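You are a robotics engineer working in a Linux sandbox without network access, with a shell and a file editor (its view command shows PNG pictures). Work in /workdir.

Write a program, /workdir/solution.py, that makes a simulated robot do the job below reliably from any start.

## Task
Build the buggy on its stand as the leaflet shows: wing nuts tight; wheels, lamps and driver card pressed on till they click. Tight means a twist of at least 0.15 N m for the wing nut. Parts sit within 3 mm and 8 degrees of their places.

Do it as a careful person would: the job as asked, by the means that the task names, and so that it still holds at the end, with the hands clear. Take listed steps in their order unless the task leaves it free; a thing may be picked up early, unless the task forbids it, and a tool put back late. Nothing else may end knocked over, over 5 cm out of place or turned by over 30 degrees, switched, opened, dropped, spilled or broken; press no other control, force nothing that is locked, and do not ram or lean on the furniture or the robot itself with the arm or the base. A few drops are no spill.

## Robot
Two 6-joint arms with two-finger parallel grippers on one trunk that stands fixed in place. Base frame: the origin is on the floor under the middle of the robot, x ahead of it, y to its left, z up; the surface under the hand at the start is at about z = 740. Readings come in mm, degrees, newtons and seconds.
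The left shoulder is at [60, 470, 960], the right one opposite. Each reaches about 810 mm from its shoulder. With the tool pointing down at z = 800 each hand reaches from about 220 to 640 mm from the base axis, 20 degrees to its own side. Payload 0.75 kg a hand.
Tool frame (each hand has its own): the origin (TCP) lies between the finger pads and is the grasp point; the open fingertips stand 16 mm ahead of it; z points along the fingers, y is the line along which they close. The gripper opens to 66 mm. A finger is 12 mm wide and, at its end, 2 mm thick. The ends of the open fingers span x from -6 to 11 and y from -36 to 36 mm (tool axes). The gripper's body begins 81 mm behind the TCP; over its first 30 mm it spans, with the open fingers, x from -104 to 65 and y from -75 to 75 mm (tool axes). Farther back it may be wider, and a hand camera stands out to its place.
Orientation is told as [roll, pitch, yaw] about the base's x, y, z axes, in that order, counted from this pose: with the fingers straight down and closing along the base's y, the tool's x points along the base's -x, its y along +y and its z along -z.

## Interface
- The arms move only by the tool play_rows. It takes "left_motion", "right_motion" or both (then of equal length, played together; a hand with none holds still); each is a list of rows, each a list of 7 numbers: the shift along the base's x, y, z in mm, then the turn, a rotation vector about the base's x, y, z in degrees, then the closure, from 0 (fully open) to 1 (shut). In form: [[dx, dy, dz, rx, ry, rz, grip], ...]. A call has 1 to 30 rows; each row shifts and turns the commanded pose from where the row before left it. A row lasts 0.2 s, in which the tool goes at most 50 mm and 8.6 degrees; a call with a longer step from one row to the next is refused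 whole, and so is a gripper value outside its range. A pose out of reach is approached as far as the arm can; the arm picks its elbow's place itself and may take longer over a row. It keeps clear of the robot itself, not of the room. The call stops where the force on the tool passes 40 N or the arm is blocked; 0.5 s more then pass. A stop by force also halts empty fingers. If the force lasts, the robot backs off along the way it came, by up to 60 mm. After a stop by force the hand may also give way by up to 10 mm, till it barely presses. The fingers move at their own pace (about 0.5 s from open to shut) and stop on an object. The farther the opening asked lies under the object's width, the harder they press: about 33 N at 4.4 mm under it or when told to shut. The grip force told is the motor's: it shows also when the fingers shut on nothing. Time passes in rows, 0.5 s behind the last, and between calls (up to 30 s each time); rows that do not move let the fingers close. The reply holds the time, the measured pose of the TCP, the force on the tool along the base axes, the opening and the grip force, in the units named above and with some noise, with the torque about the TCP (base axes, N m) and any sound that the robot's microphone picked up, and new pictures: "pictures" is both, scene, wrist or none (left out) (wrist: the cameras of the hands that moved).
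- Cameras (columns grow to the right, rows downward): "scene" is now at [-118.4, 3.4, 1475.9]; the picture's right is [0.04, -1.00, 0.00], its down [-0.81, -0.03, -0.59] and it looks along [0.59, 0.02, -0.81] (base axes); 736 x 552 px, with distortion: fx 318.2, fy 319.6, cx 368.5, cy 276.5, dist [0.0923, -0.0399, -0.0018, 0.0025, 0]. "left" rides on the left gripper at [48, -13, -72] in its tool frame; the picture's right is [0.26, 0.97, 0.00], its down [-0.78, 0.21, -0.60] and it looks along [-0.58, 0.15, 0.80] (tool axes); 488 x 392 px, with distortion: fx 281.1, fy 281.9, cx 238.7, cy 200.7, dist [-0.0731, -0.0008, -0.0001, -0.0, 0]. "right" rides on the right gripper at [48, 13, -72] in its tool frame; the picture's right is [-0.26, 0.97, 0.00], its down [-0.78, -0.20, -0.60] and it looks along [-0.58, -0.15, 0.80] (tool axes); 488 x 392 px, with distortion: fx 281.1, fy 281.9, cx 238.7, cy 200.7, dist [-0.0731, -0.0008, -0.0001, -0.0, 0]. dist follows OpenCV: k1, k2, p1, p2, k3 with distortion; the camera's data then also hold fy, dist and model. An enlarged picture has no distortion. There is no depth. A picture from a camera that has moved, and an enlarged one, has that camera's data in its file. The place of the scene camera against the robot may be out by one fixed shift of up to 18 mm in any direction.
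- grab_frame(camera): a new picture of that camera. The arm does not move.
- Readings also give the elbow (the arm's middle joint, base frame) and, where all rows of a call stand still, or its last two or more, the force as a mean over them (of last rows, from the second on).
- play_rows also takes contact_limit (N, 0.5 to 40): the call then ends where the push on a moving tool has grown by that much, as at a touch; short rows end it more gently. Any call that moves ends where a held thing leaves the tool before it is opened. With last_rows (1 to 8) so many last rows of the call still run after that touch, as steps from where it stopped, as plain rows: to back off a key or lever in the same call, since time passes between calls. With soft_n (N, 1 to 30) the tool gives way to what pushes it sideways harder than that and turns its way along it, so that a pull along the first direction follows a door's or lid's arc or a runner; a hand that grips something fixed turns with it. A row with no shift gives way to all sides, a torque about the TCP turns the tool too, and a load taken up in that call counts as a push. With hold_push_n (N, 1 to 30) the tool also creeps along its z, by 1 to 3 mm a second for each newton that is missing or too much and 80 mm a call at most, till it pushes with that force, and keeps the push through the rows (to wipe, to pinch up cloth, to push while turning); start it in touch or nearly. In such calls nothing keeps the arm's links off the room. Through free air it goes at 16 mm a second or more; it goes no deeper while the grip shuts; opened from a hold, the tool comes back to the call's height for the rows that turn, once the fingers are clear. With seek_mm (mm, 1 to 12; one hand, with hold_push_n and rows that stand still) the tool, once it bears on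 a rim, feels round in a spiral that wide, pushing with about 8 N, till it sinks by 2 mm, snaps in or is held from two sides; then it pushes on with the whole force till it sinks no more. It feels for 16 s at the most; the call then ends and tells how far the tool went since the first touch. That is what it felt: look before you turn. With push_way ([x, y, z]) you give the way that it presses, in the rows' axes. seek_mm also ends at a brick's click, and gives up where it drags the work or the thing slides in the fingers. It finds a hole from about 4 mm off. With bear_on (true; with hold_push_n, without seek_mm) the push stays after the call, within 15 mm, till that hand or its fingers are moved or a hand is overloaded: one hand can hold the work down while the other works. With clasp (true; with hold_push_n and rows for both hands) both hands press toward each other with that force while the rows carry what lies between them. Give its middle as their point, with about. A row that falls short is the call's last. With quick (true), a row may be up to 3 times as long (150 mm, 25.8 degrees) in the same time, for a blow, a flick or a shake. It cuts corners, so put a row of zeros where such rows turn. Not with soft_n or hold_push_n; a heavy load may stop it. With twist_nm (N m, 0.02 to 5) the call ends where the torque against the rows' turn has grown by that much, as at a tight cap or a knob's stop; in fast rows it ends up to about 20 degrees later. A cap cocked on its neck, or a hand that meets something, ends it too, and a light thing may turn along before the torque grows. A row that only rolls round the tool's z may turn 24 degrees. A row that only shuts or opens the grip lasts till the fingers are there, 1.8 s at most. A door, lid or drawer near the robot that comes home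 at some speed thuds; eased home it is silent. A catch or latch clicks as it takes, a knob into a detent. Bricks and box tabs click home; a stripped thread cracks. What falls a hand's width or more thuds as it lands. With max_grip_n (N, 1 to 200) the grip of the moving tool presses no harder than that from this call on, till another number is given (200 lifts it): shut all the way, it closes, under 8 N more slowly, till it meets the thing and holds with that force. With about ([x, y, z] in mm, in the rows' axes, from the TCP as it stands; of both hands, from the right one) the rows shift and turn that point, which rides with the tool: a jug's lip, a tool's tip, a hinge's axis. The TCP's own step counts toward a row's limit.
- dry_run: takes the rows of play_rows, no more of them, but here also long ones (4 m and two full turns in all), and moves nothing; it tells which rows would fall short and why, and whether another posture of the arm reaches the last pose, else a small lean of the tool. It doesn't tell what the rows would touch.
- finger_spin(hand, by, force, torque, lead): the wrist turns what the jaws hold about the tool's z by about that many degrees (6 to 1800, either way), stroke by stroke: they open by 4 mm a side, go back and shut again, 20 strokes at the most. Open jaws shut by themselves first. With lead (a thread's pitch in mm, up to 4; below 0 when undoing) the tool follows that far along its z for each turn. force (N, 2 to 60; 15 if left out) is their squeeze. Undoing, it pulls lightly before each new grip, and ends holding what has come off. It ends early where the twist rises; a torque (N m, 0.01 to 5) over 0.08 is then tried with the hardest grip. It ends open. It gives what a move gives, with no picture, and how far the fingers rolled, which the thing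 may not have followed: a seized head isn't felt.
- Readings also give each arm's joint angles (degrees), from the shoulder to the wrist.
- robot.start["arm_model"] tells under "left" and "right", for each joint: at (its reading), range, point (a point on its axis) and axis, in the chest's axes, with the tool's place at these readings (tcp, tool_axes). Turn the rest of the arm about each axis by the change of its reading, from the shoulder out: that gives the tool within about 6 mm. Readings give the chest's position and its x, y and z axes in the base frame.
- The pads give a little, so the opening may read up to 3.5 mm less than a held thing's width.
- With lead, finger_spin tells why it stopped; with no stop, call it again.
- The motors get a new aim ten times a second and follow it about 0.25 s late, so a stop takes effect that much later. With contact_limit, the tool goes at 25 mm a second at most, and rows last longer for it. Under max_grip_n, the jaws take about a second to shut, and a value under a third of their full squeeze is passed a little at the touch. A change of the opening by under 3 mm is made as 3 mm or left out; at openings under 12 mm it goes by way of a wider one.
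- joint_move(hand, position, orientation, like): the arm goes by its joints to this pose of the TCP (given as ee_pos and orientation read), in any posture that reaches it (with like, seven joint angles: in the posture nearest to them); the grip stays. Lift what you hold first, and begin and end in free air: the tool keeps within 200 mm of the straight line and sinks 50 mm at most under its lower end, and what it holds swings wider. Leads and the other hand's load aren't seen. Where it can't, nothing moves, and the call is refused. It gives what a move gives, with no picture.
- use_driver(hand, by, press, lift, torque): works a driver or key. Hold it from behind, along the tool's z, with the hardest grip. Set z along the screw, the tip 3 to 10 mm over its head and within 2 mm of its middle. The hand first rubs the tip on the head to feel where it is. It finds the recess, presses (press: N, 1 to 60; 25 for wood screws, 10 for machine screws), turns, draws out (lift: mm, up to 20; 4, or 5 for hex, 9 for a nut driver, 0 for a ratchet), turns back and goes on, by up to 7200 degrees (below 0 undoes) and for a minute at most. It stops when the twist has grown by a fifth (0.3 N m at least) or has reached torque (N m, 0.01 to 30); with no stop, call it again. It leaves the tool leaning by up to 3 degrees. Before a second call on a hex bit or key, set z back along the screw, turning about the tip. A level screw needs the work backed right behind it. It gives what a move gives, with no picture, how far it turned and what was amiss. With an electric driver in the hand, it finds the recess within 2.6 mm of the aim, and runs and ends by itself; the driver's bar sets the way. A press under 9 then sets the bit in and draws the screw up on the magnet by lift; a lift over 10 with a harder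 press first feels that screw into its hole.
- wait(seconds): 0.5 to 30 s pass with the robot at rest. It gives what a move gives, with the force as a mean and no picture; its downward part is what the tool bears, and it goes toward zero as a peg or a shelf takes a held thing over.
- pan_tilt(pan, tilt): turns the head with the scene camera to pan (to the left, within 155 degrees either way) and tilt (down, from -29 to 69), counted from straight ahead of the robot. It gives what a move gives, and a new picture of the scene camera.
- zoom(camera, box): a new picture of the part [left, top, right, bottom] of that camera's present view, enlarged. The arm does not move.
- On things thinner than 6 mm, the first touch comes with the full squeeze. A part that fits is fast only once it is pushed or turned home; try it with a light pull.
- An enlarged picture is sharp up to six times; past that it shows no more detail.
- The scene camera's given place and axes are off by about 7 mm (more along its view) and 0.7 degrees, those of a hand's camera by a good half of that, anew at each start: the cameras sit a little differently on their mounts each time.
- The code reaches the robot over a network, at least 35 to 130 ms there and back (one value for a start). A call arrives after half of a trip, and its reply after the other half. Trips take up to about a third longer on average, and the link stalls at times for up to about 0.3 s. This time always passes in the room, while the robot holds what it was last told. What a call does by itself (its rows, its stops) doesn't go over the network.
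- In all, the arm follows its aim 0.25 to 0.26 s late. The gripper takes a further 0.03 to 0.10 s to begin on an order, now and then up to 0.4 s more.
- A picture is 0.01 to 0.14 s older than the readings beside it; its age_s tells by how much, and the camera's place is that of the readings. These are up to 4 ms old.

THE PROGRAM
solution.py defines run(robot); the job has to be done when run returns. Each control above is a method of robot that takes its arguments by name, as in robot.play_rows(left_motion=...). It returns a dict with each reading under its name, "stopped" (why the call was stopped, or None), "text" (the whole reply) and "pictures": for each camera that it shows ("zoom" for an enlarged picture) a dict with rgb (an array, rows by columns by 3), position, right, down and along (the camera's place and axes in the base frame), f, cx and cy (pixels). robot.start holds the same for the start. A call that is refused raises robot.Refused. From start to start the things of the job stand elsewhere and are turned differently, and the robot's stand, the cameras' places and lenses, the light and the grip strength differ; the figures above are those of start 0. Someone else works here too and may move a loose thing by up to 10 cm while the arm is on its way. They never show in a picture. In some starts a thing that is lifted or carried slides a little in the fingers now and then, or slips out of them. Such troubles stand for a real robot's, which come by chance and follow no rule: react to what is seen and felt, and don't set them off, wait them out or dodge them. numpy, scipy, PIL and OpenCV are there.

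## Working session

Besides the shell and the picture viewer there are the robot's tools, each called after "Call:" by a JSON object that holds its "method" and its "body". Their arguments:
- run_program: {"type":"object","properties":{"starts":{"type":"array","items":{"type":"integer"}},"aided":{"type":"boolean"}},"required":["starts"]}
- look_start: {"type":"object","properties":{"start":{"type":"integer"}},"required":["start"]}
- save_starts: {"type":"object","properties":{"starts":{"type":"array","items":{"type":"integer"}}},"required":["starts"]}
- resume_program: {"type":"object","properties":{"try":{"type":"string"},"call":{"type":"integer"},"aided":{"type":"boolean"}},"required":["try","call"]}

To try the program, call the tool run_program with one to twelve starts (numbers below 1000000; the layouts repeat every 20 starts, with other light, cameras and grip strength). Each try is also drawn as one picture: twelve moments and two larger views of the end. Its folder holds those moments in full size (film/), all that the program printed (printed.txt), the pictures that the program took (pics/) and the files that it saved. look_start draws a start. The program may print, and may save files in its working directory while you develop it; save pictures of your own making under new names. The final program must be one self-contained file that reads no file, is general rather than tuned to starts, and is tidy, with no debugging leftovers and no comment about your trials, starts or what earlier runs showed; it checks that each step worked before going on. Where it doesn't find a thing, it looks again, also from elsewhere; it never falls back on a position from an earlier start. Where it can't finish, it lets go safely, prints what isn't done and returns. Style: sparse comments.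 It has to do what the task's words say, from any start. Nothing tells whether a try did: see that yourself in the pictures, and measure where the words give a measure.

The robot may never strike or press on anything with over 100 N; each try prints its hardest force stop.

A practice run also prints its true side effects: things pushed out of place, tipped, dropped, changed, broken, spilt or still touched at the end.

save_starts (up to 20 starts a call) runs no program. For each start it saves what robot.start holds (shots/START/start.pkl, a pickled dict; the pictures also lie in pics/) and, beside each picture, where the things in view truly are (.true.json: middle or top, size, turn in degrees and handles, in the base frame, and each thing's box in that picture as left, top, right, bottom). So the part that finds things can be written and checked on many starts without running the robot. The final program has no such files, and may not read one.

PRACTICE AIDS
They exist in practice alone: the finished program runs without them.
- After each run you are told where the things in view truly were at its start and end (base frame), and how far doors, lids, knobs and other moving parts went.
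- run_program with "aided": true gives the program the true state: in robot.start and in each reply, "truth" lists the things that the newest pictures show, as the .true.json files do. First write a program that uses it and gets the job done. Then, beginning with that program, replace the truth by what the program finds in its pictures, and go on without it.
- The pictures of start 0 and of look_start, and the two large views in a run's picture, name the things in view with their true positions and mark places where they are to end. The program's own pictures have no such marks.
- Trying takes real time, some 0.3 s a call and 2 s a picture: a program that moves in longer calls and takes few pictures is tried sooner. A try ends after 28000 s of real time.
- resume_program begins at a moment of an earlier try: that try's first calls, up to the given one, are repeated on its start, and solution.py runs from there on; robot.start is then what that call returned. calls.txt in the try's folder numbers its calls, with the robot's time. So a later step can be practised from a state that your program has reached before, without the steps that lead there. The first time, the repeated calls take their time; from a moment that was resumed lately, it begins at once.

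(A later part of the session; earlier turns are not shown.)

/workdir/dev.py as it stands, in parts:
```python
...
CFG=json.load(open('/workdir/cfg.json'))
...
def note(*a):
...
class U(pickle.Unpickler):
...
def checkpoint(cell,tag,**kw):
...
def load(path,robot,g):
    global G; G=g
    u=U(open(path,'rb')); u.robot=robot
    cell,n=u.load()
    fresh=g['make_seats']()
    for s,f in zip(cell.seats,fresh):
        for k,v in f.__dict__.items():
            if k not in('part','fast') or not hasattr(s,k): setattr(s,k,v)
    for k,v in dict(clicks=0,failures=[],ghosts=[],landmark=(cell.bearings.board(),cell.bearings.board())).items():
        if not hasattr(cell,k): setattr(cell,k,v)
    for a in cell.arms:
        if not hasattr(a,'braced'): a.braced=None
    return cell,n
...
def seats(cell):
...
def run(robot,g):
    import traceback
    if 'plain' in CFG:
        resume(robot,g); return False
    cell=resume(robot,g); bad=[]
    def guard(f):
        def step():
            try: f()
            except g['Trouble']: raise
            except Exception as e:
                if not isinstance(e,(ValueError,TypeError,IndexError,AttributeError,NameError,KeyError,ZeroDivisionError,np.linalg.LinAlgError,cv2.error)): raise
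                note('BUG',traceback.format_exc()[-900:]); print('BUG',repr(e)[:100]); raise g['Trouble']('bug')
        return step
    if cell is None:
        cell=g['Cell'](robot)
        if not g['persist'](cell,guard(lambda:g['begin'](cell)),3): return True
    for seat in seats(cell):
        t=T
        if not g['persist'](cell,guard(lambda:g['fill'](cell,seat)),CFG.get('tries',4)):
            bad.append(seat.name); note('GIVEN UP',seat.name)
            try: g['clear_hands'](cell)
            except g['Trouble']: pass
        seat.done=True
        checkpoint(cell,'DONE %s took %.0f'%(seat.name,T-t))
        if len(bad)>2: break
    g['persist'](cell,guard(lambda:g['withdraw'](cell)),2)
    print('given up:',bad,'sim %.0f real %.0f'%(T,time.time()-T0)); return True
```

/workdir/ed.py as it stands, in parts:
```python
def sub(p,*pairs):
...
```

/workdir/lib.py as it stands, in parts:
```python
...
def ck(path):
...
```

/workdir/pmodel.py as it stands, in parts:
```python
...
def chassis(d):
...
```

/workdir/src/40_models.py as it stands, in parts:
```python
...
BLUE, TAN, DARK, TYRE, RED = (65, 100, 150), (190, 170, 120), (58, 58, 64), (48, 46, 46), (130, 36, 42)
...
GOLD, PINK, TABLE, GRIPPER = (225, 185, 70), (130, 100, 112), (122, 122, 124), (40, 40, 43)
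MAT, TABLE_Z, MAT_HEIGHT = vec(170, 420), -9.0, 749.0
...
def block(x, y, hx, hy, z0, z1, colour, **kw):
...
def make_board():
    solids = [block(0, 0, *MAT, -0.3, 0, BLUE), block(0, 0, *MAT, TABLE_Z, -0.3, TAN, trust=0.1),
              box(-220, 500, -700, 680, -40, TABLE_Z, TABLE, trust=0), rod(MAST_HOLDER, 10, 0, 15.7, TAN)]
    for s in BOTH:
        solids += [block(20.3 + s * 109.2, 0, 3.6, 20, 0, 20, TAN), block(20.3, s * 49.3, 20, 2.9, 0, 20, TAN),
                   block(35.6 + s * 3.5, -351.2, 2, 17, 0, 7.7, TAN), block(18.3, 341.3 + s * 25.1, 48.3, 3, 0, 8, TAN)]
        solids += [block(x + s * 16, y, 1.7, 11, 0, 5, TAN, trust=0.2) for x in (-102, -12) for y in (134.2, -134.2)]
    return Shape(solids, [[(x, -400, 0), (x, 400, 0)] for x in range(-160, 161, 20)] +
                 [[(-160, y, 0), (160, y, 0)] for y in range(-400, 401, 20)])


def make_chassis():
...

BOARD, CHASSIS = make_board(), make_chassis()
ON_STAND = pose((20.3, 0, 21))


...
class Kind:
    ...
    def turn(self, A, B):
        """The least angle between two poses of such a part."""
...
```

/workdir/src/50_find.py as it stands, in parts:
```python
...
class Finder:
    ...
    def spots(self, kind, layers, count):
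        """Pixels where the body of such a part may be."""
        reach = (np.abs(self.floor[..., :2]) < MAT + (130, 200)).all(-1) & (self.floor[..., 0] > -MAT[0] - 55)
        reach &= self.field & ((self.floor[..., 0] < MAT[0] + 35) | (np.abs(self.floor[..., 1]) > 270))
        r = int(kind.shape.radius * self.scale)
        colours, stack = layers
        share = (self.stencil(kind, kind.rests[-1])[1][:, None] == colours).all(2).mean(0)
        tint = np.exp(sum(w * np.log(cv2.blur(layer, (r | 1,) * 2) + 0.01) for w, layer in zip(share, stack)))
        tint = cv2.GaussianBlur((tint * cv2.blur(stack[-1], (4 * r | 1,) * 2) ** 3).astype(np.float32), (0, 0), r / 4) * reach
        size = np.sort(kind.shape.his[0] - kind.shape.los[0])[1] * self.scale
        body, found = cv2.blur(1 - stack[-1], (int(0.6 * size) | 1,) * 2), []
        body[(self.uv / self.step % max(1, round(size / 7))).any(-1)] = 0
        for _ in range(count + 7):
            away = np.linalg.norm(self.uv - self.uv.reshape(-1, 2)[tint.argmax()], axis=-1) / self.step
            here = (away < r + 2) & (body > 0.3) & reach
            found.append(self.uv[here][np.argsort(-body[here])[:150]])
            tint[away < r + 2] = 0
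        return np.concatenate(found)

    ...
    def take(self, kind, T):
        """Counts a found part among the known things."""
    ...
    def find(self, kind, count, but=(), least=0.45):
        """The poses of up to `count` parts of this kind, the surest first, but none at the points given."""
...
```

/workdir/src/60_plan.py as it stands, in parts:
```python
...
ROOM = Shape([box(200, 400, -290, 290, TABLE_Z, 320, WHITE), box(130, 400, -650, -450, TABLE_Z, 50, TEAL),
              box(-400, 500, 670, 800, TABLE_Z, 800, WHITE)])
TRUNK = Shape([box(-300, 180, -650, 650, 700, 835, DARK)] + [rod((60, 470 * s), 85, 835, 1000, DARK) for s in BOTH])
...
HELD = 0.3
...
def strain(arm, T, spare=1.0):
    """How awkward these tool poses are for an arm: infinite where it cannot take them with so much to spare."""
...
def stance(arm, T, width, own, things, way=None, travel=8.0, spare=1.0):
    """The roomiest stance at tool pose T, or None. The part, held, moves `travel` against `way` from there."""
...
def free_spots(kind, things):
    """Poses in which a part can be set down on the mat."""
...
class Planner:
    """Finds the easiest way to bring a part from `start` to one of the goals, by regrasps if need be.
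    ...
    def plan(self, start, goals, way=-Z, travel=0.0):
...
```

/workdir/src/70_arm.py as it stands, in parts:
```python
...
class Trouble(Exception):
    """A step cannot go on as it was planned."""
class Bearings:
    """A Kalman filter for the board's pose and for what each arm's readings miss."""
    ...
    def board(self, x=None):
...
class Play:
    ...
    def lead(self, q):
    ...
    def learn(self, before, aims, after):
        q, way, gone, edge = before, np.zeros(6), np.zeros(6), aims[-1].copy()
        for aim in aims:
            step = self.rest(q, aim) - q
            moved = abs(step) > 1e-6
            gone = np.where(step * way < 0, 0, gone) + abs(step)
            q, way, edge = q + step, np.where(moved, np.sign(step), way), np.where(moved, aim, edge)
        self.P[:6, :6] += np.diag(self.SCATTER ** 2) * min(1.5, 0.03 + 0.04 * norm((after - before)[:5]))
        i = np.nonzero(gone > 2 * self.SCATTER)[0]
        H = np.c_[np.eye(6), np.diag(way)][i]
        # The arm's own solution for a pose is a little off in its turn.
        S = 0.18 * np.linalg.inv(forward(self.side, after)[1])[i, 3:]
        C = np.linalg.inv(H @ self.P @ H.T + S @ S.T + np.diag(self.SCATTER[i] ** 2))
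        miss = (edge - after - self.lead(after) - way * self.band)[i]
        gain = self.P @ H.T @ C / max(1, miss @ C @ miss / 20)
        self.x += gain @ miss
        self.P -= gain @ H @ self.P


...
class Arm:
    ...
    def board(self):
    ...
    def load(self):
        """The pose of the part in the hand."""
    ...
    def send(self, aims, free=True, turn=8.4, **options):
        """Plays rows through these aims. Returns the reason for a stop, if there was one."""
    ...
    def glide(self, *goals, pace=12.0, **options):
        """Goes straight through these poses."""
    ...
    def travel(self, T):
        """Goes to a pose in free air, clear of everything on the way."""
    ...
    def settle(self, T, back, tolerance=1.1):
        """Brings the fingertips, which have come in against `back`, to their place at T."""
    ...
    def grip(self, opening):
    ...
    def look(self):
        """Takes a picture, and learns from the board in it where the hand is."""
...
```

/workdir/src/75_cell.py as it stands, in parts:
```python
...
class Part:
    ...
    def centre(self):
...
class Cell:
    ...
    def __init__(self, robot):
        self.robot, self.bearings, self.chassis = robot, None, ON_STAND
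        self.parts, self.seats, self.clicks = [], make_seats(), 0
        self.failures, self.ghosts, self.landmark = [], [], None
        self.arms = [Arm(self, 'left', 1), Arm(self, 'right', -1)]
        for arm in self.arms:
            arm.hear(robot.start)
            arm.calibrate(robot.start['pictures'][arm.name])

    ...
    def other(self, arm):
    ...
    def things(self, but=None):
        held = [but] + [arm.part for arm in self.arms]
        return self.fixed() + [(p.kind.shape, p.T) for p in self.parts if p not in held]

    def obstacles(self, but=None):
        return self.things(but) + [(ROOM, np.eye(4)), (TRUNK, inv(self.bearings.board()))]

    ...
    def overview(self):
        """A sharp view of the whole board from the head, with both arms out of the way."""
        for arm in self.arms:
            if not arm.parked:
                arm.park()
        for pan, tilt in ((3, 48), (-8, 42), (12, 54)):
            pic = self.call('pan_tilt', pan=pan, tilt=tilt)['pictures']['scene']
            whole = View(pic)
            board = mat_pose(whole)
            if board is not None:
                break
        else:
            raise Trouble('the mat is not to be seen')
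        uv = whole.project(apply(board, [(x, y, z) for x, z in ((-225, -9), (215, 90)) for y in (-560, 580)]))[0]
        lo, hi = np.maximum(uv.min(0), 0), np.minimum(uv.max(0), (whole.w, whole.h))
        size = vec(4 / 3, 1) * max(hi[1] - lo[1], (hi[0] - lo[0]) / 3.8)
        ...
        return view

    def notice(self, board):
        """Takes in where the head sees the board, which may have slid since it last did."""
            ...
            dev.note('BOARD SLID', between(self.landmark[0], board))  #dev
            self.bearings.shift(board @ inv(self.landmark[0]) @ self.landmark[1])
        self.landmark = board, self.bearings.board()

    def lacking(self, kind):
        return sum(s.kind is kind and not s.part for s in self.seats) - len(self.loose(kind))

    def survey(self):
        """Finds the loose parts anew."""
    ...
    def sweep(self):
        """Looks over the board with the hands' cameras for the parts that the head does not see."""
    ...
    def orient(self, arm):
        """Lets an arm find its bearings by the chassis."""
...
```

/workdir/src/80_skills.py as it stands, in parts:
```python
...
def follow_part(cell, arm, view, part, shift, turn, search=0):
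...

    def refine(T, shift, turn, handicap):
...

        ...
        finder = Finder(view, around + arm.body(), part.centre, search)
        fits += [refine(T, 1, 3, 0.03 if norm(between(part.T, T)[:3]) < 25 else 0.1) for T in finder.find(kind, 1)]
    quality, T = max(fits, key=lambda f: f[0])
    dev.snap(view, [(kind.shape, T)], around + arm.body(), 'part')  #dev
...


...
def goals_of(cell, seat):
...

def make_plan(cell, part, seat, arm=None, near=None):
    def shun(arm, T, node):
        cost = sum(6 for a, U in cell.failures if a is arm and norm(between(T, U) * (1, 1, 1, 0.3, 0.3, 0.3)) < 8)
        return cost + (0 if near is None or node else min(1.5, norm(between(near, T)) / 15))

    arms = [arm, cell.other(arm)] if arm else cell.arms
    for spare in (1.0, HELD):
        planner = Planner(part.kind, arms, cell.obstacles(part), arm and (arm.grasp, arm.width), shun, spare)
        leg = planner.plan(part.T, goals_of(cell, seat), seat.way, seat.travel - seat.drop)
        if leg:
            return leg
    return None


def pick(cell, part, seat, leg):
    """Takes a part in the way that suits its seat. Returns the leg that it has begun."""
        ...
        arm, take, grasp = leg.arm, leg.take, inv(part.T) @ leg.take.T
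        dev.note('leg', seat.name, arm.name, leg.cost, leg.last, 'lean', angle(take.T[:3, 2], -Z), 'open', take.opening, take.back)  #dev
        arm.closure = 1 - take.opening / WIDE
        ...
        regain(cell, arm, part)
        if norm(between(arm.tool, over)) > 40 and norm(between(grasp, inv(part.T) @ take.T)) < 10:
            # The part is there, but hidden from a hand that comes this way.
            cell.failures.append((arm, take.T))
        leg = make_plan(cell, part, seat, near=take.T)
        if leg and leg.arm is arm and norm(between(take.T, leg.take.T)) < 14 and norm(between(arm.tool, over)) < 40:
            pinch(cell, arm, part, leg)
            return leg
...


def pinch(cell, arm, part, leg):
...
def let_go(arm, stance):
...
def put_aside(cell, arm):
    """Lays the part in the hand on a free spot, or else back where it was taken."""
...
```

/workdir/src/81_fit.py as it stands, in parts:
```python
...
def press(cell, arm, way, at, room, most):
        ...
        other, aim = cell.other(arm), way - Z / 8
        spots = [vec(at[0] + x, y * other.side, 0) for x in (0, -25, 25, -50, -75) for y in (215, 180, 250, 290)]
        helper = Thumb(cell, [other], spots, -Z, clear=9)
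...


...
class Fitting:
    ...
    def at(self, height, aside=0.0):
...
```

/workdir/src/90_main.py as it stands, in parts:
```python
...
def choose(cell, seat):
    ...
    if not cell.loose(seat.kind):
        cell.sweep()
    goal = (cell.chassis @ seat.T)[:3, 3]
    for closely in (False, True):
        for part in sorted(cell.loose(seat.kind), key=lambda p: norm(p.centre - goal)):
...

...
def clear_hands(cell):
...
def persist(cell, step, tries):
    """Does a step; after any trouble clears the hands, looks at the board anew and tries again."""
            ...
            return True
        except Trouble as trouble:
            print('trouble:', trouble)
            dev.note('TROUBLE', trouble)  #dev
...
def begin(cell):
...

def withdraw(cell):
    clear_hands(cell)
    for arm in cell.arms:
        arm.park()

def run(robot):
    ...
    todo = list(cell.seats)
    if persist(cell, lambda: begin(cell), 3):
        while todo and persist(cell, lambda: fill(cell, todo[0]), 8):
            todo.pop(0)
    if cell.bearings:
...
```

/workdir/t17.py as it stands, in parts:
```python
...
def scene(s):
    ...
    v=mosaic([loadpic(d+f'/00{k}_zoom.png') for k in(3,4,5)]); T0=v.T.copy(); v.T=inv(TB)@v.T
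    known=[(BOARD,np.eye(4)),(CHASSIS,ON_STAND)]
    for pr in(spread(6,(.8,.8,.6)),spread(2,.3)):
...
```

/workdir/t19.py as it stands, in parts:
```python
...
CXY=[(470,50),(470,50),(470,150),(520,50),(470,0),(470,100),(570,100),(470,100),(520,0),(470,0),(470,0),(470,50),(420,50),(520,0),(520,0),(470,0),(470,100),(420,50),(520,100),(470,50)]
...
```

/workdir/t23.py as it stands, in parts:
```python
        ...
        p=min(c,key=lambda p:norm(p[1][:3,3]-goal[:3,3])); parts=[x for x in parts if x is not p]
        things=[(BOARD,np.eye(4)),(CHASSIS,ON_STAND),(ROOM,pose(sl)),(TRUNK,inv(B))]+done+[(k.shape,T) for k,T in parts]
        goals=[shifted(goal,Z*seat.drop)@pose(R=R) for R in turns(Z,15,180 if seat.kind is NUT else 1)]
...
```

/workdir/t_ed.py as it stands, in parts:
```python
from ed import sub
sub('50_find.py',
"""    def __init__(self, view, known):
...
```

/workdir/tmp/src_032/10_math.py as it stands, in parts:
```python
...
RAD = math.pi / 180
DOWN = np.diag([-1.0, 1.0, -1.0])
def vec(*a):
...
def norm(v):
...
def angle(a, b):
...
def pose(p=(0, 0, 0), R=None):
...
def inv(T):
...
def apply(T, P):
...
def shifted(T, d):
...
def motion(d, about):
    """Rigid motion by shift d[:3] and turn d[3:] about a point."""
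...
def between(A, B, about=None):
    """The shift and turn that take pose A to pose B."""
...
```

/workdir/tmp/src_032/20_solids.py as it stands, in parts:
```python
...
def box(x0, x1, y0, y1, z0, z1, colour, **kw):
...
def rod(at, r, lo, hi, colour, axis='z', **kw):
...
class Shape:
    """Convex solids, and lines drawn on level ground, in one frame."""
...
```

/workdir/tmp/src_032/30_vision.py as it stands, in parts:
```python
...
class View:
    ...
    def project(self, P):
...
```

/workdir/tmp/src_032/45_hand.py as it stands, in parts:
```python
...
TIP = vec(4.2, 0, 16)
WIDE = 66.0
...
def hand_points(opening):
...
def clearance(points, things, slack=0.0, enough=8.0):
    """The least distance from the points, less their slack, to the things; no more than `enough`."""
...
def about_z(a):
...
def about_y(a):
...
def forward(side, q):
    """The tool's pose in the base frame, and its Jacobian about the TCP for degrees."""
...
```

View /workdir/tmp/a.png

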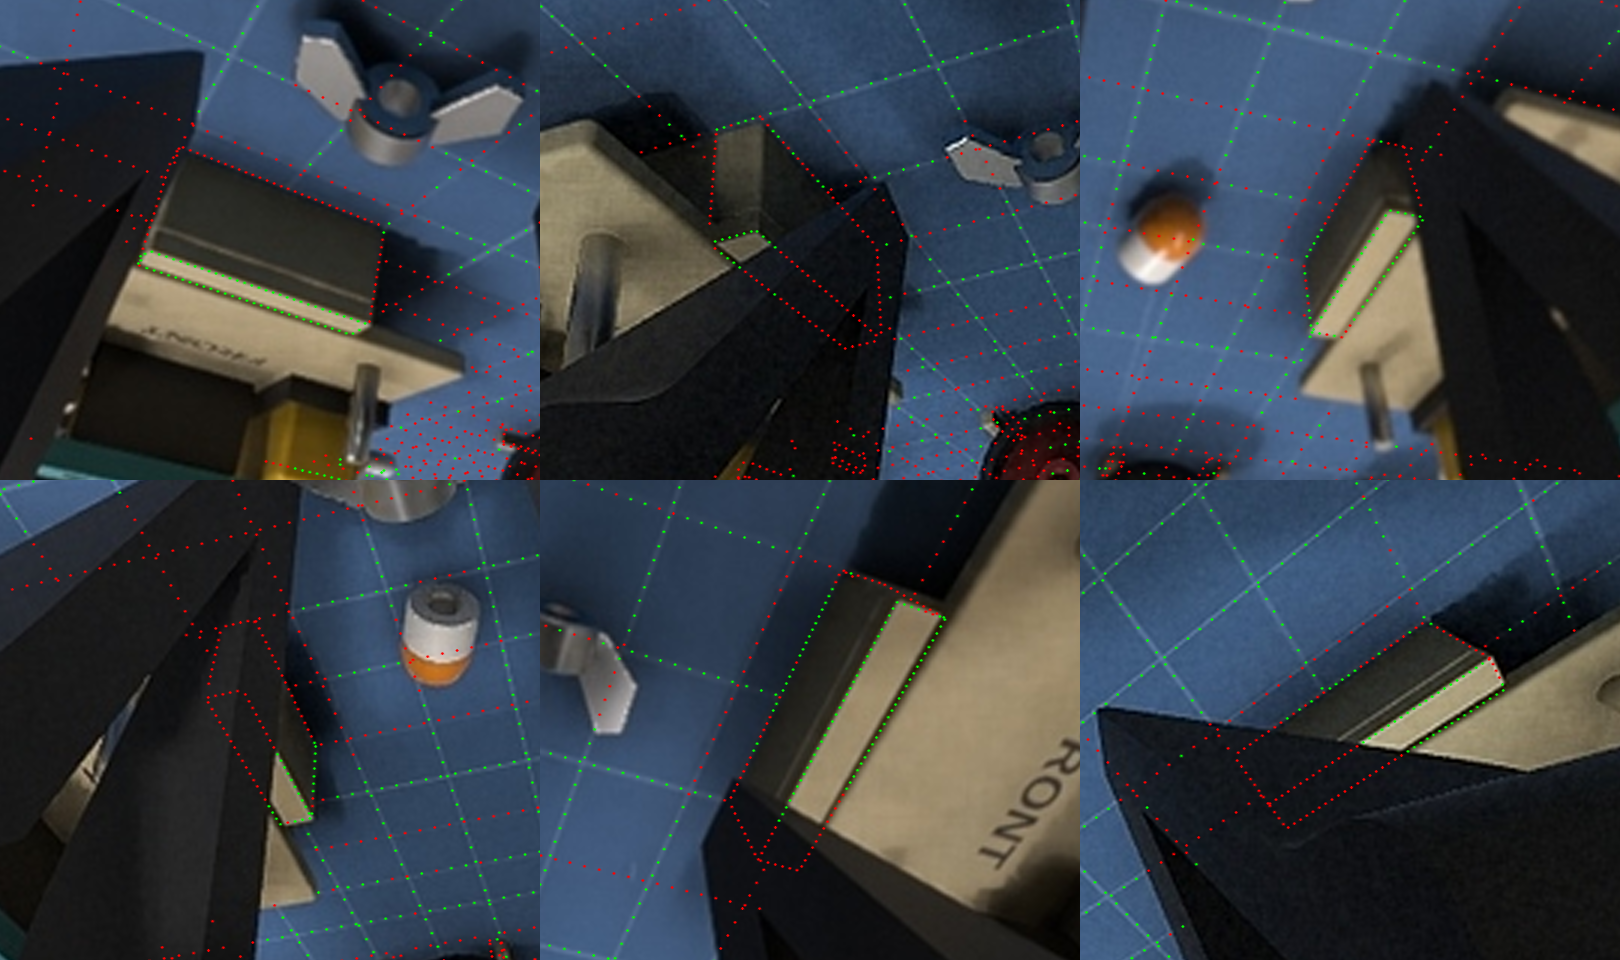

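```bash
cd /workdir && cat ed.py && cat > tmp/e.py <<'E'
from ed import sub
sub('40_models.py',"""block(0, 0, *MAT, TABLE_Z, -0.3, TAN, trust=0.1),
              box(-220, 500, -700, 680, -40, TABLE_Z, TABLE, trust=0), rod(""","""block(0, 0, *MAT, TABLE_Z, -0.3, TAN, trust=0.1),
              rod(""",
"BOARD, CHASSIS = make_board(), make_chassis()\n","BOARD, CHASSIS = make_board(), make_chassis()\nTABLE_TOP = Shape([box(-220, 500, -700, 680, -40, TABLE_Z, TABLE, trust=0)])\n")
sub('50_find.py',"""        reach = (np.abs(self.floor[..., :2]) < MAT + (130, 200)).all(-1) & (self.floor[..., 0] > -MAT[0] - 55)
        reach &= self.field & ((self.floor[..., 0] < MAT[0] + 35) | (np.abs(self.floor[..., 1]) > 270))
""","""        x, y = apply(inv(dict(self.known)[TABLE_TOP]), self.floor).transpose(2, 0, 1)[:2]
        reach = (x > -MAT[0] - 55) & (x < MAT[0] + np.where(abs(y) > 270, 130, 35)) & (abs(y) < MAT[1] + 200)
        reach = self.field & (reach | (np.abs(self.floor[..., :2]) < MAT + 20).all(-1))
""")
sub('70_arm.py',"S = 0.18 * np.linalg.inv(forward(self.side, after)[1])[i, 3:]","S = 0.18 * np.linalg.pinv(forward(self.side, after)[1], 1e-3)[i, 3:]")
sub('75_cell.py',"self.robot, self.bearings, self.chassis = robot, None, ON_STAND","self.robot, self.bearings, self.chassis, self.table = robot, None, ON_STAND, np.eye(4)",
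"for p in self.parts if p not in held]\n","for p in self.parts if p not in held] + [(TABLE_TOP, self.table)]\n",
"[(ROOM, np.eye(4)), (TRUNK","[(ROOM, self.table), (TRUNK",
"        uv = whole.project(apply(board, [(x, y, z) for x, z in ((-225, -9), (215, 90)) for y in (-560, 580)]))[0]\n",
"        rows = (-225 + np.clip(self.table[0, 3], 0, 35), -9), (215 + max(self.table[0, 3] - 50, 0), 90)\n        uv = whole.project(apply(board, [(x, y, z) for x, z in rows for y in (-560, 580)]))[0]\n",
"""            self.bearings.shift(board @ inv(self.landmark[0]) @ self.landmark[1])
""","""            self.bearings.shift(board @ inv(self.landmark[0]) @ self.landmark[1])
            behind = motion(between(np.eye(4), inv(board) @ self.landmark[0]) * (1, 1, 0, 0, 0, 1), vec(0, 0, 0))
            self.table = behind @ self.table
            for part in self.parts:
                if (abs(part.centre[:2]) > MAT).any():
                    part.T = behind @ part.T
""",
"""    def lacking(self, kind):""","""    def slid(self, shift):
        self.landmark = self.landmark[0], self.bearings.board()
        self.notice(self.landmark[0] @ pose(shift))

    def lacking(self, kind):""")
sub('80_skills.py',"""        fits += [refine(T, 1, 3, 0.03 if norm(between(part.T, T)[:3]) < 25 else 0.1) for T in finder.find(kind, 1)]
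""","""        for T in finder.find(kind, 1):
            fits.append(refine(T, 1, 3, 0.03 if norm(T[:3, 3] - part.T[:3, 3]) < 25 and kind.turn(part.T, T) < 100 else 0.1))
""",
"""    arms = [arm, cell.other(arm)] if arm else cell.arms
    for spare in (1.0, HELD):
        planner = Planner(part.kind, arms, cell.obstacles(part), arm and (arm.grasp, arm.width), shun, spare)
        leg = planner.plan(part.T, goals_of(cell, seat), seat.way, seat.travel - seat.drop)
        if leg:
""","""    arms, things = [arm, cell.other(arm)] if arm else cell.arms, cell.obstacles(part)
    ends = (goals_of(cell, seat), seat.way, seat.travel - seat.drop) if seat else (free_spots(part.kind, things),)
    for spare in (1.0, HELD):
        leg = Planner(part.kind, arms, things, arm and (arm.grasp, arm.width), shun, spare).plan(part.T, *ends)
        if leg:
""",
"""def make_plan(cell, part, seat, arm=None, near=None):
""","""def make_plan(cell, part, seat, arm=None, near=None):
    \"\"\"The first leg of a part's way to its seat or, with no seat, to a free spot on the mat.\"\"\"
""",
"dev.note('leg', seat.name,","dev.note('leg', part.kind.name,",
"""        if norm(between(arm.tool, over)) > 40 and norm(between(grasp, inv(part.T) @ take.T)) < 10:
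            # The part is there, but hidden from a hand that comes this way.
            cell.failures.append((arm, take.T))
        leg = make_plan(cell, part, seat, near=take.T)
        if leg and leg.arm is arm and norm(between(take.T, leg.take.T)) < 14 and norm(between(arm.tool, over)) < 40:
""","""        there, T = norm(between(arm.tool, over)) < 40, part.T @ grasp
        if norm(between(take.T, T)) < 8 and not there:
            # The part is there, but hidden from a hand that comes this way.
            cell.failures.append((arm, take.T))
        elif norm(between(take.T, T)) < 8:
            for spare in (1.0, HELD):
                leg.take = stance(arm, T, leg.width, [(part.kind.shape, part.T)], cell.obstacles(part), spare=spare)
                if leg.take and leg.take.cost < take.cost + 1.5:
                    pinch(cell, arm, part, leg)
                    return leg
        leg = make_plan(cell, part, seat, near=take.T)
        if leg and leg.arm is arm and norm(between(take.T, leg.take.T)) < 14 and there:
""")
sub('81_fit.py',"spots = [vec(at[0] + x, y * other.side, 0) for x","edge = TABLE_TOP.lo[0] + cell.table[0, 3]\n        spots = [vec(max(at[0] + x, edge), y * other.side, 0) for x")
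sub('90_main.py',"        except Trouble as trouble:\n            print","        except (Trouble, ValueError) as trouble:\n            print",
"""    cell.sweep()
    dev.checkpoint(cell, 'start')  #dev
""","""    cell.sweep()
    dev.checkpoint(cell, 'start')  #dev
""",
"""def withdraw(cell):
    clear_hands(cell)
""","""def withdraw(cell):
    clear_hands(cell)
    put_back(cell)
""",
"""    if persist(cell, lambda: begin(cell), 3):
""","""    if persist(cell, lambda: begin(cell), 3):
        persist(cell, lambda: draw_near(cell), 5)
""")
open('/workdir/src/83_board.py','w').write('''# ---------------------------------------------------------------- the board

def slide(cell, shift):
    """Slides the board over the table by the post in front of the stand."""
    things, found = cell.obstacles(), []
    for arm in cell.arms:
        for lean in range(22, 62, 4):
            for roll in (0, 180):
                R = about_y(-lean) @ DOWN @ about_z(roll)
                T = pose(vec(-86.2 - 5 * math.cos(lean * RAD), 0, 9) - R @ TIP, R)
                hold, end = stance(arm, T, 40, [], things, spare=HELD), shifted(T, shift)
                if hold and clearance(apply(end, hand_points(56)), things[-1:], 0, 20) > 12:
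                    cost = hold.cost + float(strain(arm, T, HELD) + strain(arm, end, HELD)) + ((lean - 40) / 15) ** 2
                    found += [(cost, arm, hold)] * bool(np.isfinite(cost))
    if not found:
        raise Trouble('there is no way to take hold of the stand')
    _, arm, hold = min(found, key=lambda f: f[0])
    dev.note('slide', shift, arm.name, _, 'lean', angle(hold.T[:3, 2], -Z), hold.opening, hold.back)  #dev
    arm.closure = 1 - hold.opening / WIDE
    arm.travel(shifted(hold.T, hold.back * 28 + Z * 8))
    arm.look()
    arm.glide(shifted(hold.T, hold.back * 22), shifted(hold.T, hold.back * 9))
    arm.look()
    arm.glide(shifted(hold.T, hold.back * 1.5), pace=4)
    arm.settle(hold.T, hold.back)
    arm.grip(0)
    start = arm.tool
    dev.note('hold off', between(hold.T, start), 'w', arm.opening)  #dev
    if 35 < arm.opening < 43:
        arm.glide(shifted(start, shift * 0.03), shifted(start, shift), pace=4, free=False)
        dev.note('slid', between(start, arm.tool), 'w', arm.opening, 'F', arm.force)  #dev
        arm.send([forward(arm.side, arm.q + arm.play.lead(arm.q))[0]], free=False)
    held, gone = 35 < arm.opening < 43, (arm.tool - start)[:3, 3] * (1, 1, 0)
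    let_go(arm, hold)
    cell.slid(gone * held)
    if not held:
        raise Trouble('the stand was not held')


def wanted_shift(cell):
    """How the board has to slide for both arms to work at the rear of the chassis."""
    x, y = apply(cell.arms[0].board @ ON_STAND, (55, 0, 0))[:2]
    aside = np.clip(np.clip(y, -110, 110) - y, -22 + cell.table[1, 3], 22 + cell.table[1, 3])
    off = min(abs(y + aside), 130)
    easy = 60 + min(math.sqrt(712 ** 2 - (470 + off) ** 2), math.sqrt(675 ** 2 - (470 - off) ** 2))
    return vec(np.clip(max(easy, 472) - x, cell.table[0, 3] - 140, 0), aside, 0)


def in_the_way(part):
    """Whether the board would push a part along, or might shed it, as it is drawn near."""
    x, y = part.centre[:2]
    points = apply(part.T, part.kind.shape.points)
    beside = abs(y) > MAT[1] and abs(points[:, 1]).min() < MAT[1] + 10 and x < 100
    ahead = x < 14 - MAT[0] or x < 0 and points[:, 2].min() < -2
    return not part.seat and (beside or ahead and abs(points[:, 1]).min() < MAT[1] + 10)


def draw_near(cell):
    """Draws the board toward the robot where the chassis is out of easy reach."""
    for _ in range(3):
        shift = wanted_shift(cell)
        if norm(shift) < 24:
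            return
        for part in filter(in_the_way, cell.parts):
            leg = make_plan(cell, part, None)
            if leg or part.centre[0] < -MAT[0]:
                put_aside(cell, pick(cell, part, None, leg).arm)
        slide(cell, shift)
        cell.survey()
        for arm in cell.arms:
            cell.orient(arm)
        cell.sweep()


def put_back(cell):
    """Slides the board back to near where it lay."""
    for _ in range(3):
        shift = cell.table[:3, 3]
        if norm(shift) < 25:
            return
        slide(cell, shift - X * 8)
        cell.overview()
''')
E
./r tmp/e.py && cat > tmp/e.py <<'E'
import re
s=open('/workdir/dev.py').read()
s=s.replace("dict(clicks=0,","dict(table=np.eye(4),clicks=0,")
s=s.replace("""    for seat in seats(cell):
        t=T
""","""    if not any(s.part for s in cell.seats):
        g['persist'](cell,guard(lambda:g['draw_near'](cell)),3); checkpoint(cell,'DONE near')
    for seat in seats(cell):
        t=T
        if time.time()-T0>CFG.get('cap',3000): note('CAP'); break
""")
s=s.replace("if len(bad)>2: break","if len(bad)>=CFG.get('bad',1): break")
open('/workdir/dev.py','w').write(s)
E
./r tmp/e.py; grep -n "things()\[2:\]\|things(.*)\[" src/*.py | cut -c1-150
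```

```text
def sub(p,*pairs):
    s=open('/workdir/src/'+p).read()
    for a,b in zip(pairs[::2],pairs[1::2]):
        assert a in s,(p,a); s=s.replace(a,b)
    open('/workdir/src/'+p,'w').write(s)
src/70_arm.py:173:                part.T = settle(part.kind, self.load, self.cell.things(part))[0]
src/70_arm.py:341:            fit = track([view], cell.fixed(), cell.things()[2:] + self.body(), about, np.linalg.cholesky(doubt),
src/75_cell.py:120:        dev.snap(view, self.things()[2:], self.fixed(), 'survey')  #dev
src/75_cell.py:135:                    dev.snap(view, self.things()[2:], self.fixed() + arm.body(), 'sweep')  #dev
src/80_skills.py:47:        fit = track([view], [(kind.shape, arm.load)], cell.things() + arm.body()[:2], apply(tool, TIP), prior, 300)
src/80_skills.py:149:    dev.snap(view, arm.body()[2:], cell.things() + arm.body()[:2], 'held')  #dev
src/80_skills.py:163:    part.T = settle(part.kind, arm.load, cell.things(part))[0]
src/81_fit.py:115:        dev.snap(view, arm.body()[2:] + [(CHASSIS, chassis)], [t for t in cell.things() if t[0] is not CHASSIS] + arm.body()[:2], 'i
```

```bash
cd /workdir && cat > tmp/e.py <<'E'
from ed import sub
sub('83_board.py','''def slide(cell, shift):
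    """Slides the board over the table by the post in front of the stand."""
''','''def handhold(cell, shift):
    """The arm and the stance with which to pinch the post in front of the stand, and carry it by that shift."""
''','''    _, arm, hold = min(found, key=lambda f: f[0])
    dev.note('slide', shift, arm.name, _, 'lean\'''','''    return min(found, key=lambda f: f[0])[1:]


def slide(cell, shift):
    """Slides the board over the table."""
    arm, hold = handhold(cell, shift)
    dev.note('slide', shift, arm.name, hold.room, 'lean\'''')
for f,a,b in(('t17.py',"known=[(BOARD,np.eye(4)),(CHASSIS,ON_STAND)]","known=[(BOARD,np.eye(4)),(CHASSIS,ON_STAND),(TABLE_TOP,np.eye(4))]"),('t23.py',"(ROOM,pose(sl))","(TABLE_TOP,pose(sl)),(ROOM,pose(sl))")):
    s=open(f).read(); assert a in s; open(f,'w').write(s.replace(a,b))
E
./r tmp/e.py; cat > tmp/v.py <<'E'
from lib import *
from t19 import CXY,K
out=pickle.load(open('tmp/found.pkl','rb'))
for s in (2,3,5,6,7,8,13,14,16,18,0,11):
    cell=ck('033_start0/ck_179.pkl'); B=pose((CXY[s][0]-5,CXY[s][1],749))
    built=[p for p in cell.parts if p.seat]
    cell.bearings=Bearings(B); cell.landmark=B,B; cell.parts=[Part(K[n],T) for n,T in out[s][1]]
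    sh=wanted_shift(cell); line=[s,sh,[p.kind.name for p in cell.parts if in_the_way(p)]]
    if norm(sh)>24:
        for p in filter(in_the_way,cell.parts):
            leg=make_plan(cell,p,None); line+=[leg and (leg.arm.name,round(leg.cost,1),leg.last,leg.to[:3,3])]
        arm,h=handhold(cell,sh); line+=[arm.name,round(angle(h.T[:3,2],-Z)),round(h.room,1),h.opening,h.back]
        cell.slid(sh); cell.parts=[Part(t.kind,ON_STAND@t.T) for t in cell.seats]
        arm,h=handhold(cell,cell.table[:3,3]); line+=['| back',cell.table[:3,3],arm.name,round(angle(h.T[:3,2],-Z)),round(h.room,1),h.opening,wanted_shift(cell)]
    print(*line)
E
./r tmp/v.py | grep -v SLID
```

```text
2 [-68.3 -22.    0. ] [] left 22 1.6 56 [0. 0. 1.] | back [68.3 22.   0. ] left 22 1.6 56 [-0.  0.  0.]
3 [-43.94   0.     0.  ] ['lamp'] ('left', np.float64(0.2), True, array([-137.45,    0.  ,    7.04])) left 34 2.5 56 [0. 0. 1.] | back [43.94  0.    0.  ] left 38 2.5 56 [-0.  0.  0.]
5 [-53.63   0.     0.  ] [] left 22 1.6 56 [0. 0. 1.] | back [53.63  0.    0.  ] left 22 1.6 56 [-0.  0.  0.]
6 [-140.    0.    0.] ['lamp'] ('right', np.float64(0.2), True, array([-130.78, -213.85,    7.04])) left 22 1.6 56 [0. 0. 1.] | back [140.   0.   0.] left 22 1.6 56 [0. 0. 0.]
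7 [-53.63   0.     0.  ] ['lamp'] ('right', np.float64(0.1), True, array([-137.45, -210.  ,    7.04])) left 22 1.6 56 [0. 0. 1.] | back [53.63  0.    0.  ] left 22 1.6 56 [-0.  0.  0.]
8 [-45.82   0.     0.  ] ['bumper'] ('left', np.float64(0.0), True, array([-133.  ,  300.  ,    6.02])) left 34 2.5 56 [0. 0. 1.] | back [45.82  0.    0.  ] left 38 2.5 56 [0. 0. 0.]
13 [-45.82   0.     0.  ] [] left 34 2.5 56 [0. 0. 1.] | back [45.82  0.    0.  ] left 38 2.5 56 [0. 0. 0.]
14 [-45.82   0.     0.  ] ['lamp', 'lamp', 'bumper'] ('right', np.float64(0.4), True, array([-130.78,  -63.85,    7.04])) ('right', np.float64(0.2), True, array([-130.78,  -63.85,    7.04])) ('left', np.float64(0.0), True, array([-133.  ,  300.  ,    6.02])) left 34 2.5 56 [0. 0. 1.] | back [45.82  0.    0.  ] left 38 2.5 56 [0. 0. 0.]
16 [-53.63   0.     0.  ] [] left 22 1.6 56 [0. 0. 1.] | back [53.63  0.    0.  ] left 22 1.6 56 [-0.  0.  0.]
18 [-103.63    0.      0.  ] ['bumper'] ('left', np.float64(2.6), True, array([-133.  ,  300.  ,    6.02])) left 22 1.6 56 [0. 0. 1.] | back [103.63   0.     0.  ] left 22 1.6 56 [-0.  0.  0.]
0 [0. 0. 0.] ['lamp']
11 [0. 0. 0.] ['lamp']
```

```bash
cd /workdir
python build.py tries=4 bad=1 cap=2700
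```

```text
built {'tries': 4, 'bad': 1, 'cap': 2700} 2440
```

Call:
{"method": "run_program", "body": {"starts": [6,14,11,9]}}

```text
start 6: the program ran to its end; ended at 1567 s after 979 calls; force stops 0; side effects: none; picture: runs/034_start6/film.png
truly, at the start (base frame, mm): yellow drive motor middle [505.0, 332.0, 760.0], turned 0.0 degrees; yellow drive motor middle [635.0, 332.0, 760.0], turned 180.0 degrees; yellow drive motor middle [505.0, -132.0, 760.0], turned 0.0 degrees; yellow drive motor middle [635.0, -132.0, 760.0], turned -180.0 degrees; teal clamp bar middle [557.0, 440.0, 760.0], turned -90.0 degrees; teal clamp bar middle [609.0, 440.0, 760.0], turned -90.0 degrees; grey bumper middle [740.0, 434.0, 754.0], turned 46.0 degrees; block battery middle [553.0, -174.0, 773.0], turned 176.0 degrees; flag mast middle [680.0, -253.0, 801.0], turned -90.0 degrees; red wheel middle [463.0, 234.0, 775.0], turned 0.0 degrees; red wheel middle [553.0, 234.0, 775.0], turned -180.0 degrees; red wheel middle [463.0, -34.0, 775.0], turned 0.0 degrees; red wheel middle [553.0, -34.0, 775.0], turned 180.0 degrees; wing nut middle [459.0, 396.0, 755.0], turned 161.0 degrees; amber lamp middle [401.0, -196.0, 756.0], turned -180.0 degrees; wing nut middle [524.0, 373.0, 755.0], turned -9.0 degrees
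truly, at the end (base frame, mm): yellow drive motor middle [525.0, 116.0, 781.0], turned 0.0 degrees; yellow drive motor middle [608.0, 116.0, 781.0], turned 180.0 degrees; yellow drive motor middle [524.0, 37.0, 781.0], turned 0.0 degrees; yellow drive motor middle [608.0, 37.0, 781.0], turned 180.0 degrees; teal clamp bar middle [511.0, 76.0, 795.0], turned 88.0 degrees; teal clamp bar middle [621.0, 77.0, 795.0], turned -91.0 degrees; grey bumper middle [472.0, 77.0, 776.0], turned -90.0 degrees; block battery middle [537.0, -199.0, 773.0], turned 176.0 degrees; flag mast middle [659.0, -279.0, 801.0], turned -94.0 degrees; red wheel middle [505.0, 133.0, 781.0], turned 0.0 degrees; red wheel middle [629.0, 132.0, 781.0], turned 180.0 degrees; red wheel middle [503.0, 20.0, 781.0], turned 0.0 degrees; red wheel middle [628.0, 20.0, 781.0], turned 180.0 degrees; wing nut middle [511.0, 76.0, 806.0], turned -15.0 degrees; amber lamp middle [472.0, 107.0, 791.0], turned -137.0 degrees; wing nut middle [621.0, 76.0, 806.0], turned -80.0 degrees
trouble: the bumper was not caught
trouble: the bumper was not caught
trouble: the driver card was not caught
trouble: the driver card was not caught
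trouble: the driver card is not where it was
trouble: the driver card was not caught
given up: ['driver card'] sim 1566 real 2873

start 14: the program ran to its end; ended at 1157 s after 652 calls; force stops 3, the hardest at 40 N; side effects: none; picture: runs/034_start14/film.png
truly, at the start (base frame, mm): yellow drive motor middle [455.0, 232.0, 760.0], turned 0.0 degrees; yellow drive motor middle [585.0, 232.0, 760.0], turned 180.0 degrees; yellow drive motor middle [455.0, -232.0, 760.0], turned 0.0 degrees; yellow drive motor middle [585.0, -232.0, 760.0], turned -180.0 degrees; teal clamp bar middle [507.0, 340.0, 760.0], turned -90.0 degrees; teal clamp bar middle [559.0, 340.0, 760.0], turned -90.0 degrees; grey bumper middle [347.0, 181.0, 755.0], turned -110.0 degrees; block battery middle [505.0, -316.0, 773.0], turned 141.0 degrees; flag mast middle [630.0, -353.0, 801.0], turned -90.0 degrees; red wheel middle [413.0, 134.0, 775.0], turned 0.0 degrees; red wheel middle [503.0, 134.0, 775.0], turned -180.0 degrees; red wheel middle [413.0, -134.0, 775.0], turned 0.0 degrees; red wheel middle [503.0, -134.0, 775.0], turned 180.0 degrees; wing nut middle [399.0, 366.0, 755.0], turned 56.0 degrees; amber lamp middle [330.0, -37.0, 747.0], turned -134.0 degrees; wing nut middle [435.0, 324.0, 755.0], turned -99.0 degrees
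truly, at the end (base frame, mm): yellow drive motor middle [499.0, 37.0, 785.0], turned -5.0 degrees; yellow drive motor middle [582.0, 31.0, 785.0], turned 174.0 degrees; yellow drive motor middle [491.0, -42.0, 785.0], turned -5.0 degrees; yellow drive motor middle [574.0, -48.0, 785.0], turned 175.0 degrees; teal clamp bar middle [482.0, -1.0, 799.0], turned -96.0 degrees; teal clamp bar middle [592.0, -10.0, 799.0], turned -98.0 degrees; grey bumper middle [373.0, 331.0, 755.0], turned -91.0 degrees; block battery middle [488.0, -286.0, 773.0], turned 141.0 degrees; flag mast middle [609.0, -324.0, 801.0], turned -92.0 degrees; red wheel middle [401.0, 163.0, 775.0], turned 0.0 degrees; red wheel middle [490.0, 164.0, 775.0], turned -179.0 degrees; red wheel middle [397.0, -101.0, 775.0], turned 1.0 degrees; red wheel middle [486.0, -101.0, 775.0], turned -180.0 degrees; wing nut middle [390.0, 399.0, 755.0], turned 55.0 degrees; amber lamp middle [370.0, -172.0, 756.0], turned 32.0 degrees; wing nut middle [592.0, -10.0, 810.0], turned -31.0 degrees
trouble: the rear wing nut is not seen on its stud
trouble: the rear wing nut is not seen on its stud
trouble: the rear wing nut is not seen on its stud
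trouble: the rear wing nut is not seen on its stud
trouble: the stand was not held
trouble: the stand was not held
given up: ['rear wing nut'] sim 1157 real 2224

start 11: the program ran to its end; ended at 1019 s after 558 calls; force stops 0; side effects: none; picture: runs/034_start11/film.png
truly, at the start (base frame, mm): yellow drive motor middle [405.0, 282.0, 760.0], turned 0.0 degrees; yellow drive motor middle [535.0, 282.0, 760.0], turned -180.0 degrees; yellow drive motor middle [405.0, -182.0, 760.0], turned 0.0 degrees; yellow drive motor middle [535.0, -182.0, 760.0], turned -180.0 degrees; teal clamp bar middle [457.0, 390.0, 760.0], turned -90.0 degrees; teal clamp bar middle [509.0, 390.0, 760.0], turned -90.0 degrees; grey bumper middle [651.0, 445.0, 750.0], turned 81.0 degrees; block battery middle [415.0, -227.0, 773.0], turned -154.0 degrees; flag mast middle [580.0, -303.0, 801.0], turned -90.0 degrees; red wheel middle [363.0, 184.0, 775.0], turned 0.0 degrees; red wheel middle [453.0, 184.0, 775.0], turned -180.0 degrees; red wheel middle [363.0, -84.0, 775.0], turned 0.0 degrees; red wheel middle [453.0, -84.0, 775.0], turned 180.0 degrees; wing nut middle [360.0, 443.0, 755.0], turned 81.0 degrees; amber lamp middle [513.0, -97.0, 756.0], turned -75.0 degrees; wing nut middle [548.0, 436.0, 755.0], turned 117.0 degrees
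truly, at the end (base frame, mm): yellow drive motor middle [448.0, 87.0, 781.0], turned -2.0 degrees; yellow drive motor middle [531.0, 84.0, 781.0], turned 178.0 degrees; yellow drive motor middle [444.0, 8.0, 781.0], turned -2.0 degrees; yellow drive motor middle [527.0, 5.0, 781.0], turned 178.0 degrees; teal clamp bar middle [432.0, 48.0, 795.0], turned -93.0 degrees; teal clamp bar middle [543.0, 45.0, 795.0], turned -93.0 degrees; grey bumper middle [654.0, 445.0, 746.0], turned 87.0 degrees; block battery middle [416.0, -231.0, 773.0], turned -154.0 degrees; flag mast middle [581.0, -307.0, 801.0], turned -90.0 degrees; red wheel middle [366.0, 181.0, 775.0], turned 0.0 degrees; red wheel middle [552.0, 100.0, 781.0], turned 178.0 degrees; red wheel middle [353.0, -110.0, 761.0], turned -42.0 degrees; red wheel middle [458.0, -124.0, 758.0], turned -179.0 degrees; wing nut middle [432.0, 48.0, 806.0], turned 18.0 degrees; amber lamp middle [515.0, -101.0, 756.0], turned -76.0 degrees; wing nut middle [542.0, 44.0, 806.0], turned -90.0 degrees
trouble: the wheel was not caught
trouble: the wheel was not caught
trouble: the wheel was not caught
trouble: the wheel is not where it was
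given up: ['rear right wheel'] sim 1019 real 1786

start 9: the program ran to its end; ended at 1177 s after 735 calls; force stops 1, the hardest at 46 N; side effects: none; picture: runs/034_start9/film.png
truly, at the start (base frame, mm): yellow drive motor middle [405.0, 232.0, 760.0], turned 0.0 degrees; yellow drive motor middle [535.0, 232.0, 760.0], turned 180.0 degrees; yellow drive motor middle [405.0, -232.0, 760.0], turned 0.0 degrees; yellow drive motor middle [535.0, -232.0, 760.0], turned -180.0 degrees; teal clamp bar middle [457.0, 340.0, 760.0], turned -90.0 degrees; teal clamp bar middle [509.0, 340.0, 760.0], turned -90.0 degrees; grey bumper middle [600.0, 404.0, 755.0], turned 14.0 degrees; block battery middle [396.0, -314.0, 773.0], turned -5.0 degrees; flag mast middle [580.0, -353.0, 801.0], turned -90.0 degrees; red wheel middle [363.0, 134.0, 775.0], turned 0.0 degrees; red wheel middle [453.0, 134.0, 775.0], turned -180.0 degrees; red wheel middle [363.0, -134.0, 775.0], turned 0.0 degrees; red wheel middle [453.0, -134.0, 775.0], turned 180.0 degrees; wing nut middle [402.0, 397.0, 755.0], turned -17.0 degrees; amber lamp middle [613.0, -380.0, 756.0], turned -115.0 degrees; wing nut middle [399.0, 350.0, 755.0], turned -139.0 degrees
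truly, at the end (base frame, mm): yellow drive motor middle [433.0, 47.0, 785.0], turned 7.0 degrees; yellow drive motor middle [516.0, 56.0, 787.0], turned -173.0 degrees; yellow drive motor middle [441.0, -32.0, 782.0], turned 7.0 degrees; yellow drive motor middle [524.0, -22.0, 784.0], turned -173.0 degrees; teal clamp bar middle [423.0, 6.0, 797.0], turned -85.0 degrees; teal clamp bar middle [532.0, 19.0, 799.0], turned -84.0 degrees; grey bumper middle [599.0, 393.0, 755.0], turned 13.0 degrees; block battery middle [381.0, -322.0, 773.0], turned -6.0 degrees; flag mast middle [569.0, -363.0, 801.0], turned -89.0 degrees; red wheel middle [359.0, 127.0, 775.0], turned -1.0 degrees; red wheel middle [534.0, 75.0, 788.0], turned -175.0 degrees; red wheel middle [358.0, -142.0, 775.0], turned -1.0 degrees; red wheel middle [491.0, -121.0, 758.0], turned 46.0 degrees; wing nut middle [423.0, 5.0, 808.0], turned -11.0 degrees; amber lamp middle [595.0, -403.0, 756.0], turned -116.0 degrees; wing nut middle [533.0, 18.0, 810.0], turned -98.0 degrees
trouble: the rear left wheel does not go in
trouble: there is no way to take the wheel
trouble: the wheel was not caught
trouble: the rear right wheel is not in its seat
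trouble: the right arm was stopped: stopped in row 5 (right hand): the force on the tool passed its limit at 46 N (the readings are from after the stop); the commanded pose is now the measured one
given up: ['rear right wheel'] sim 1177 real 2298
```

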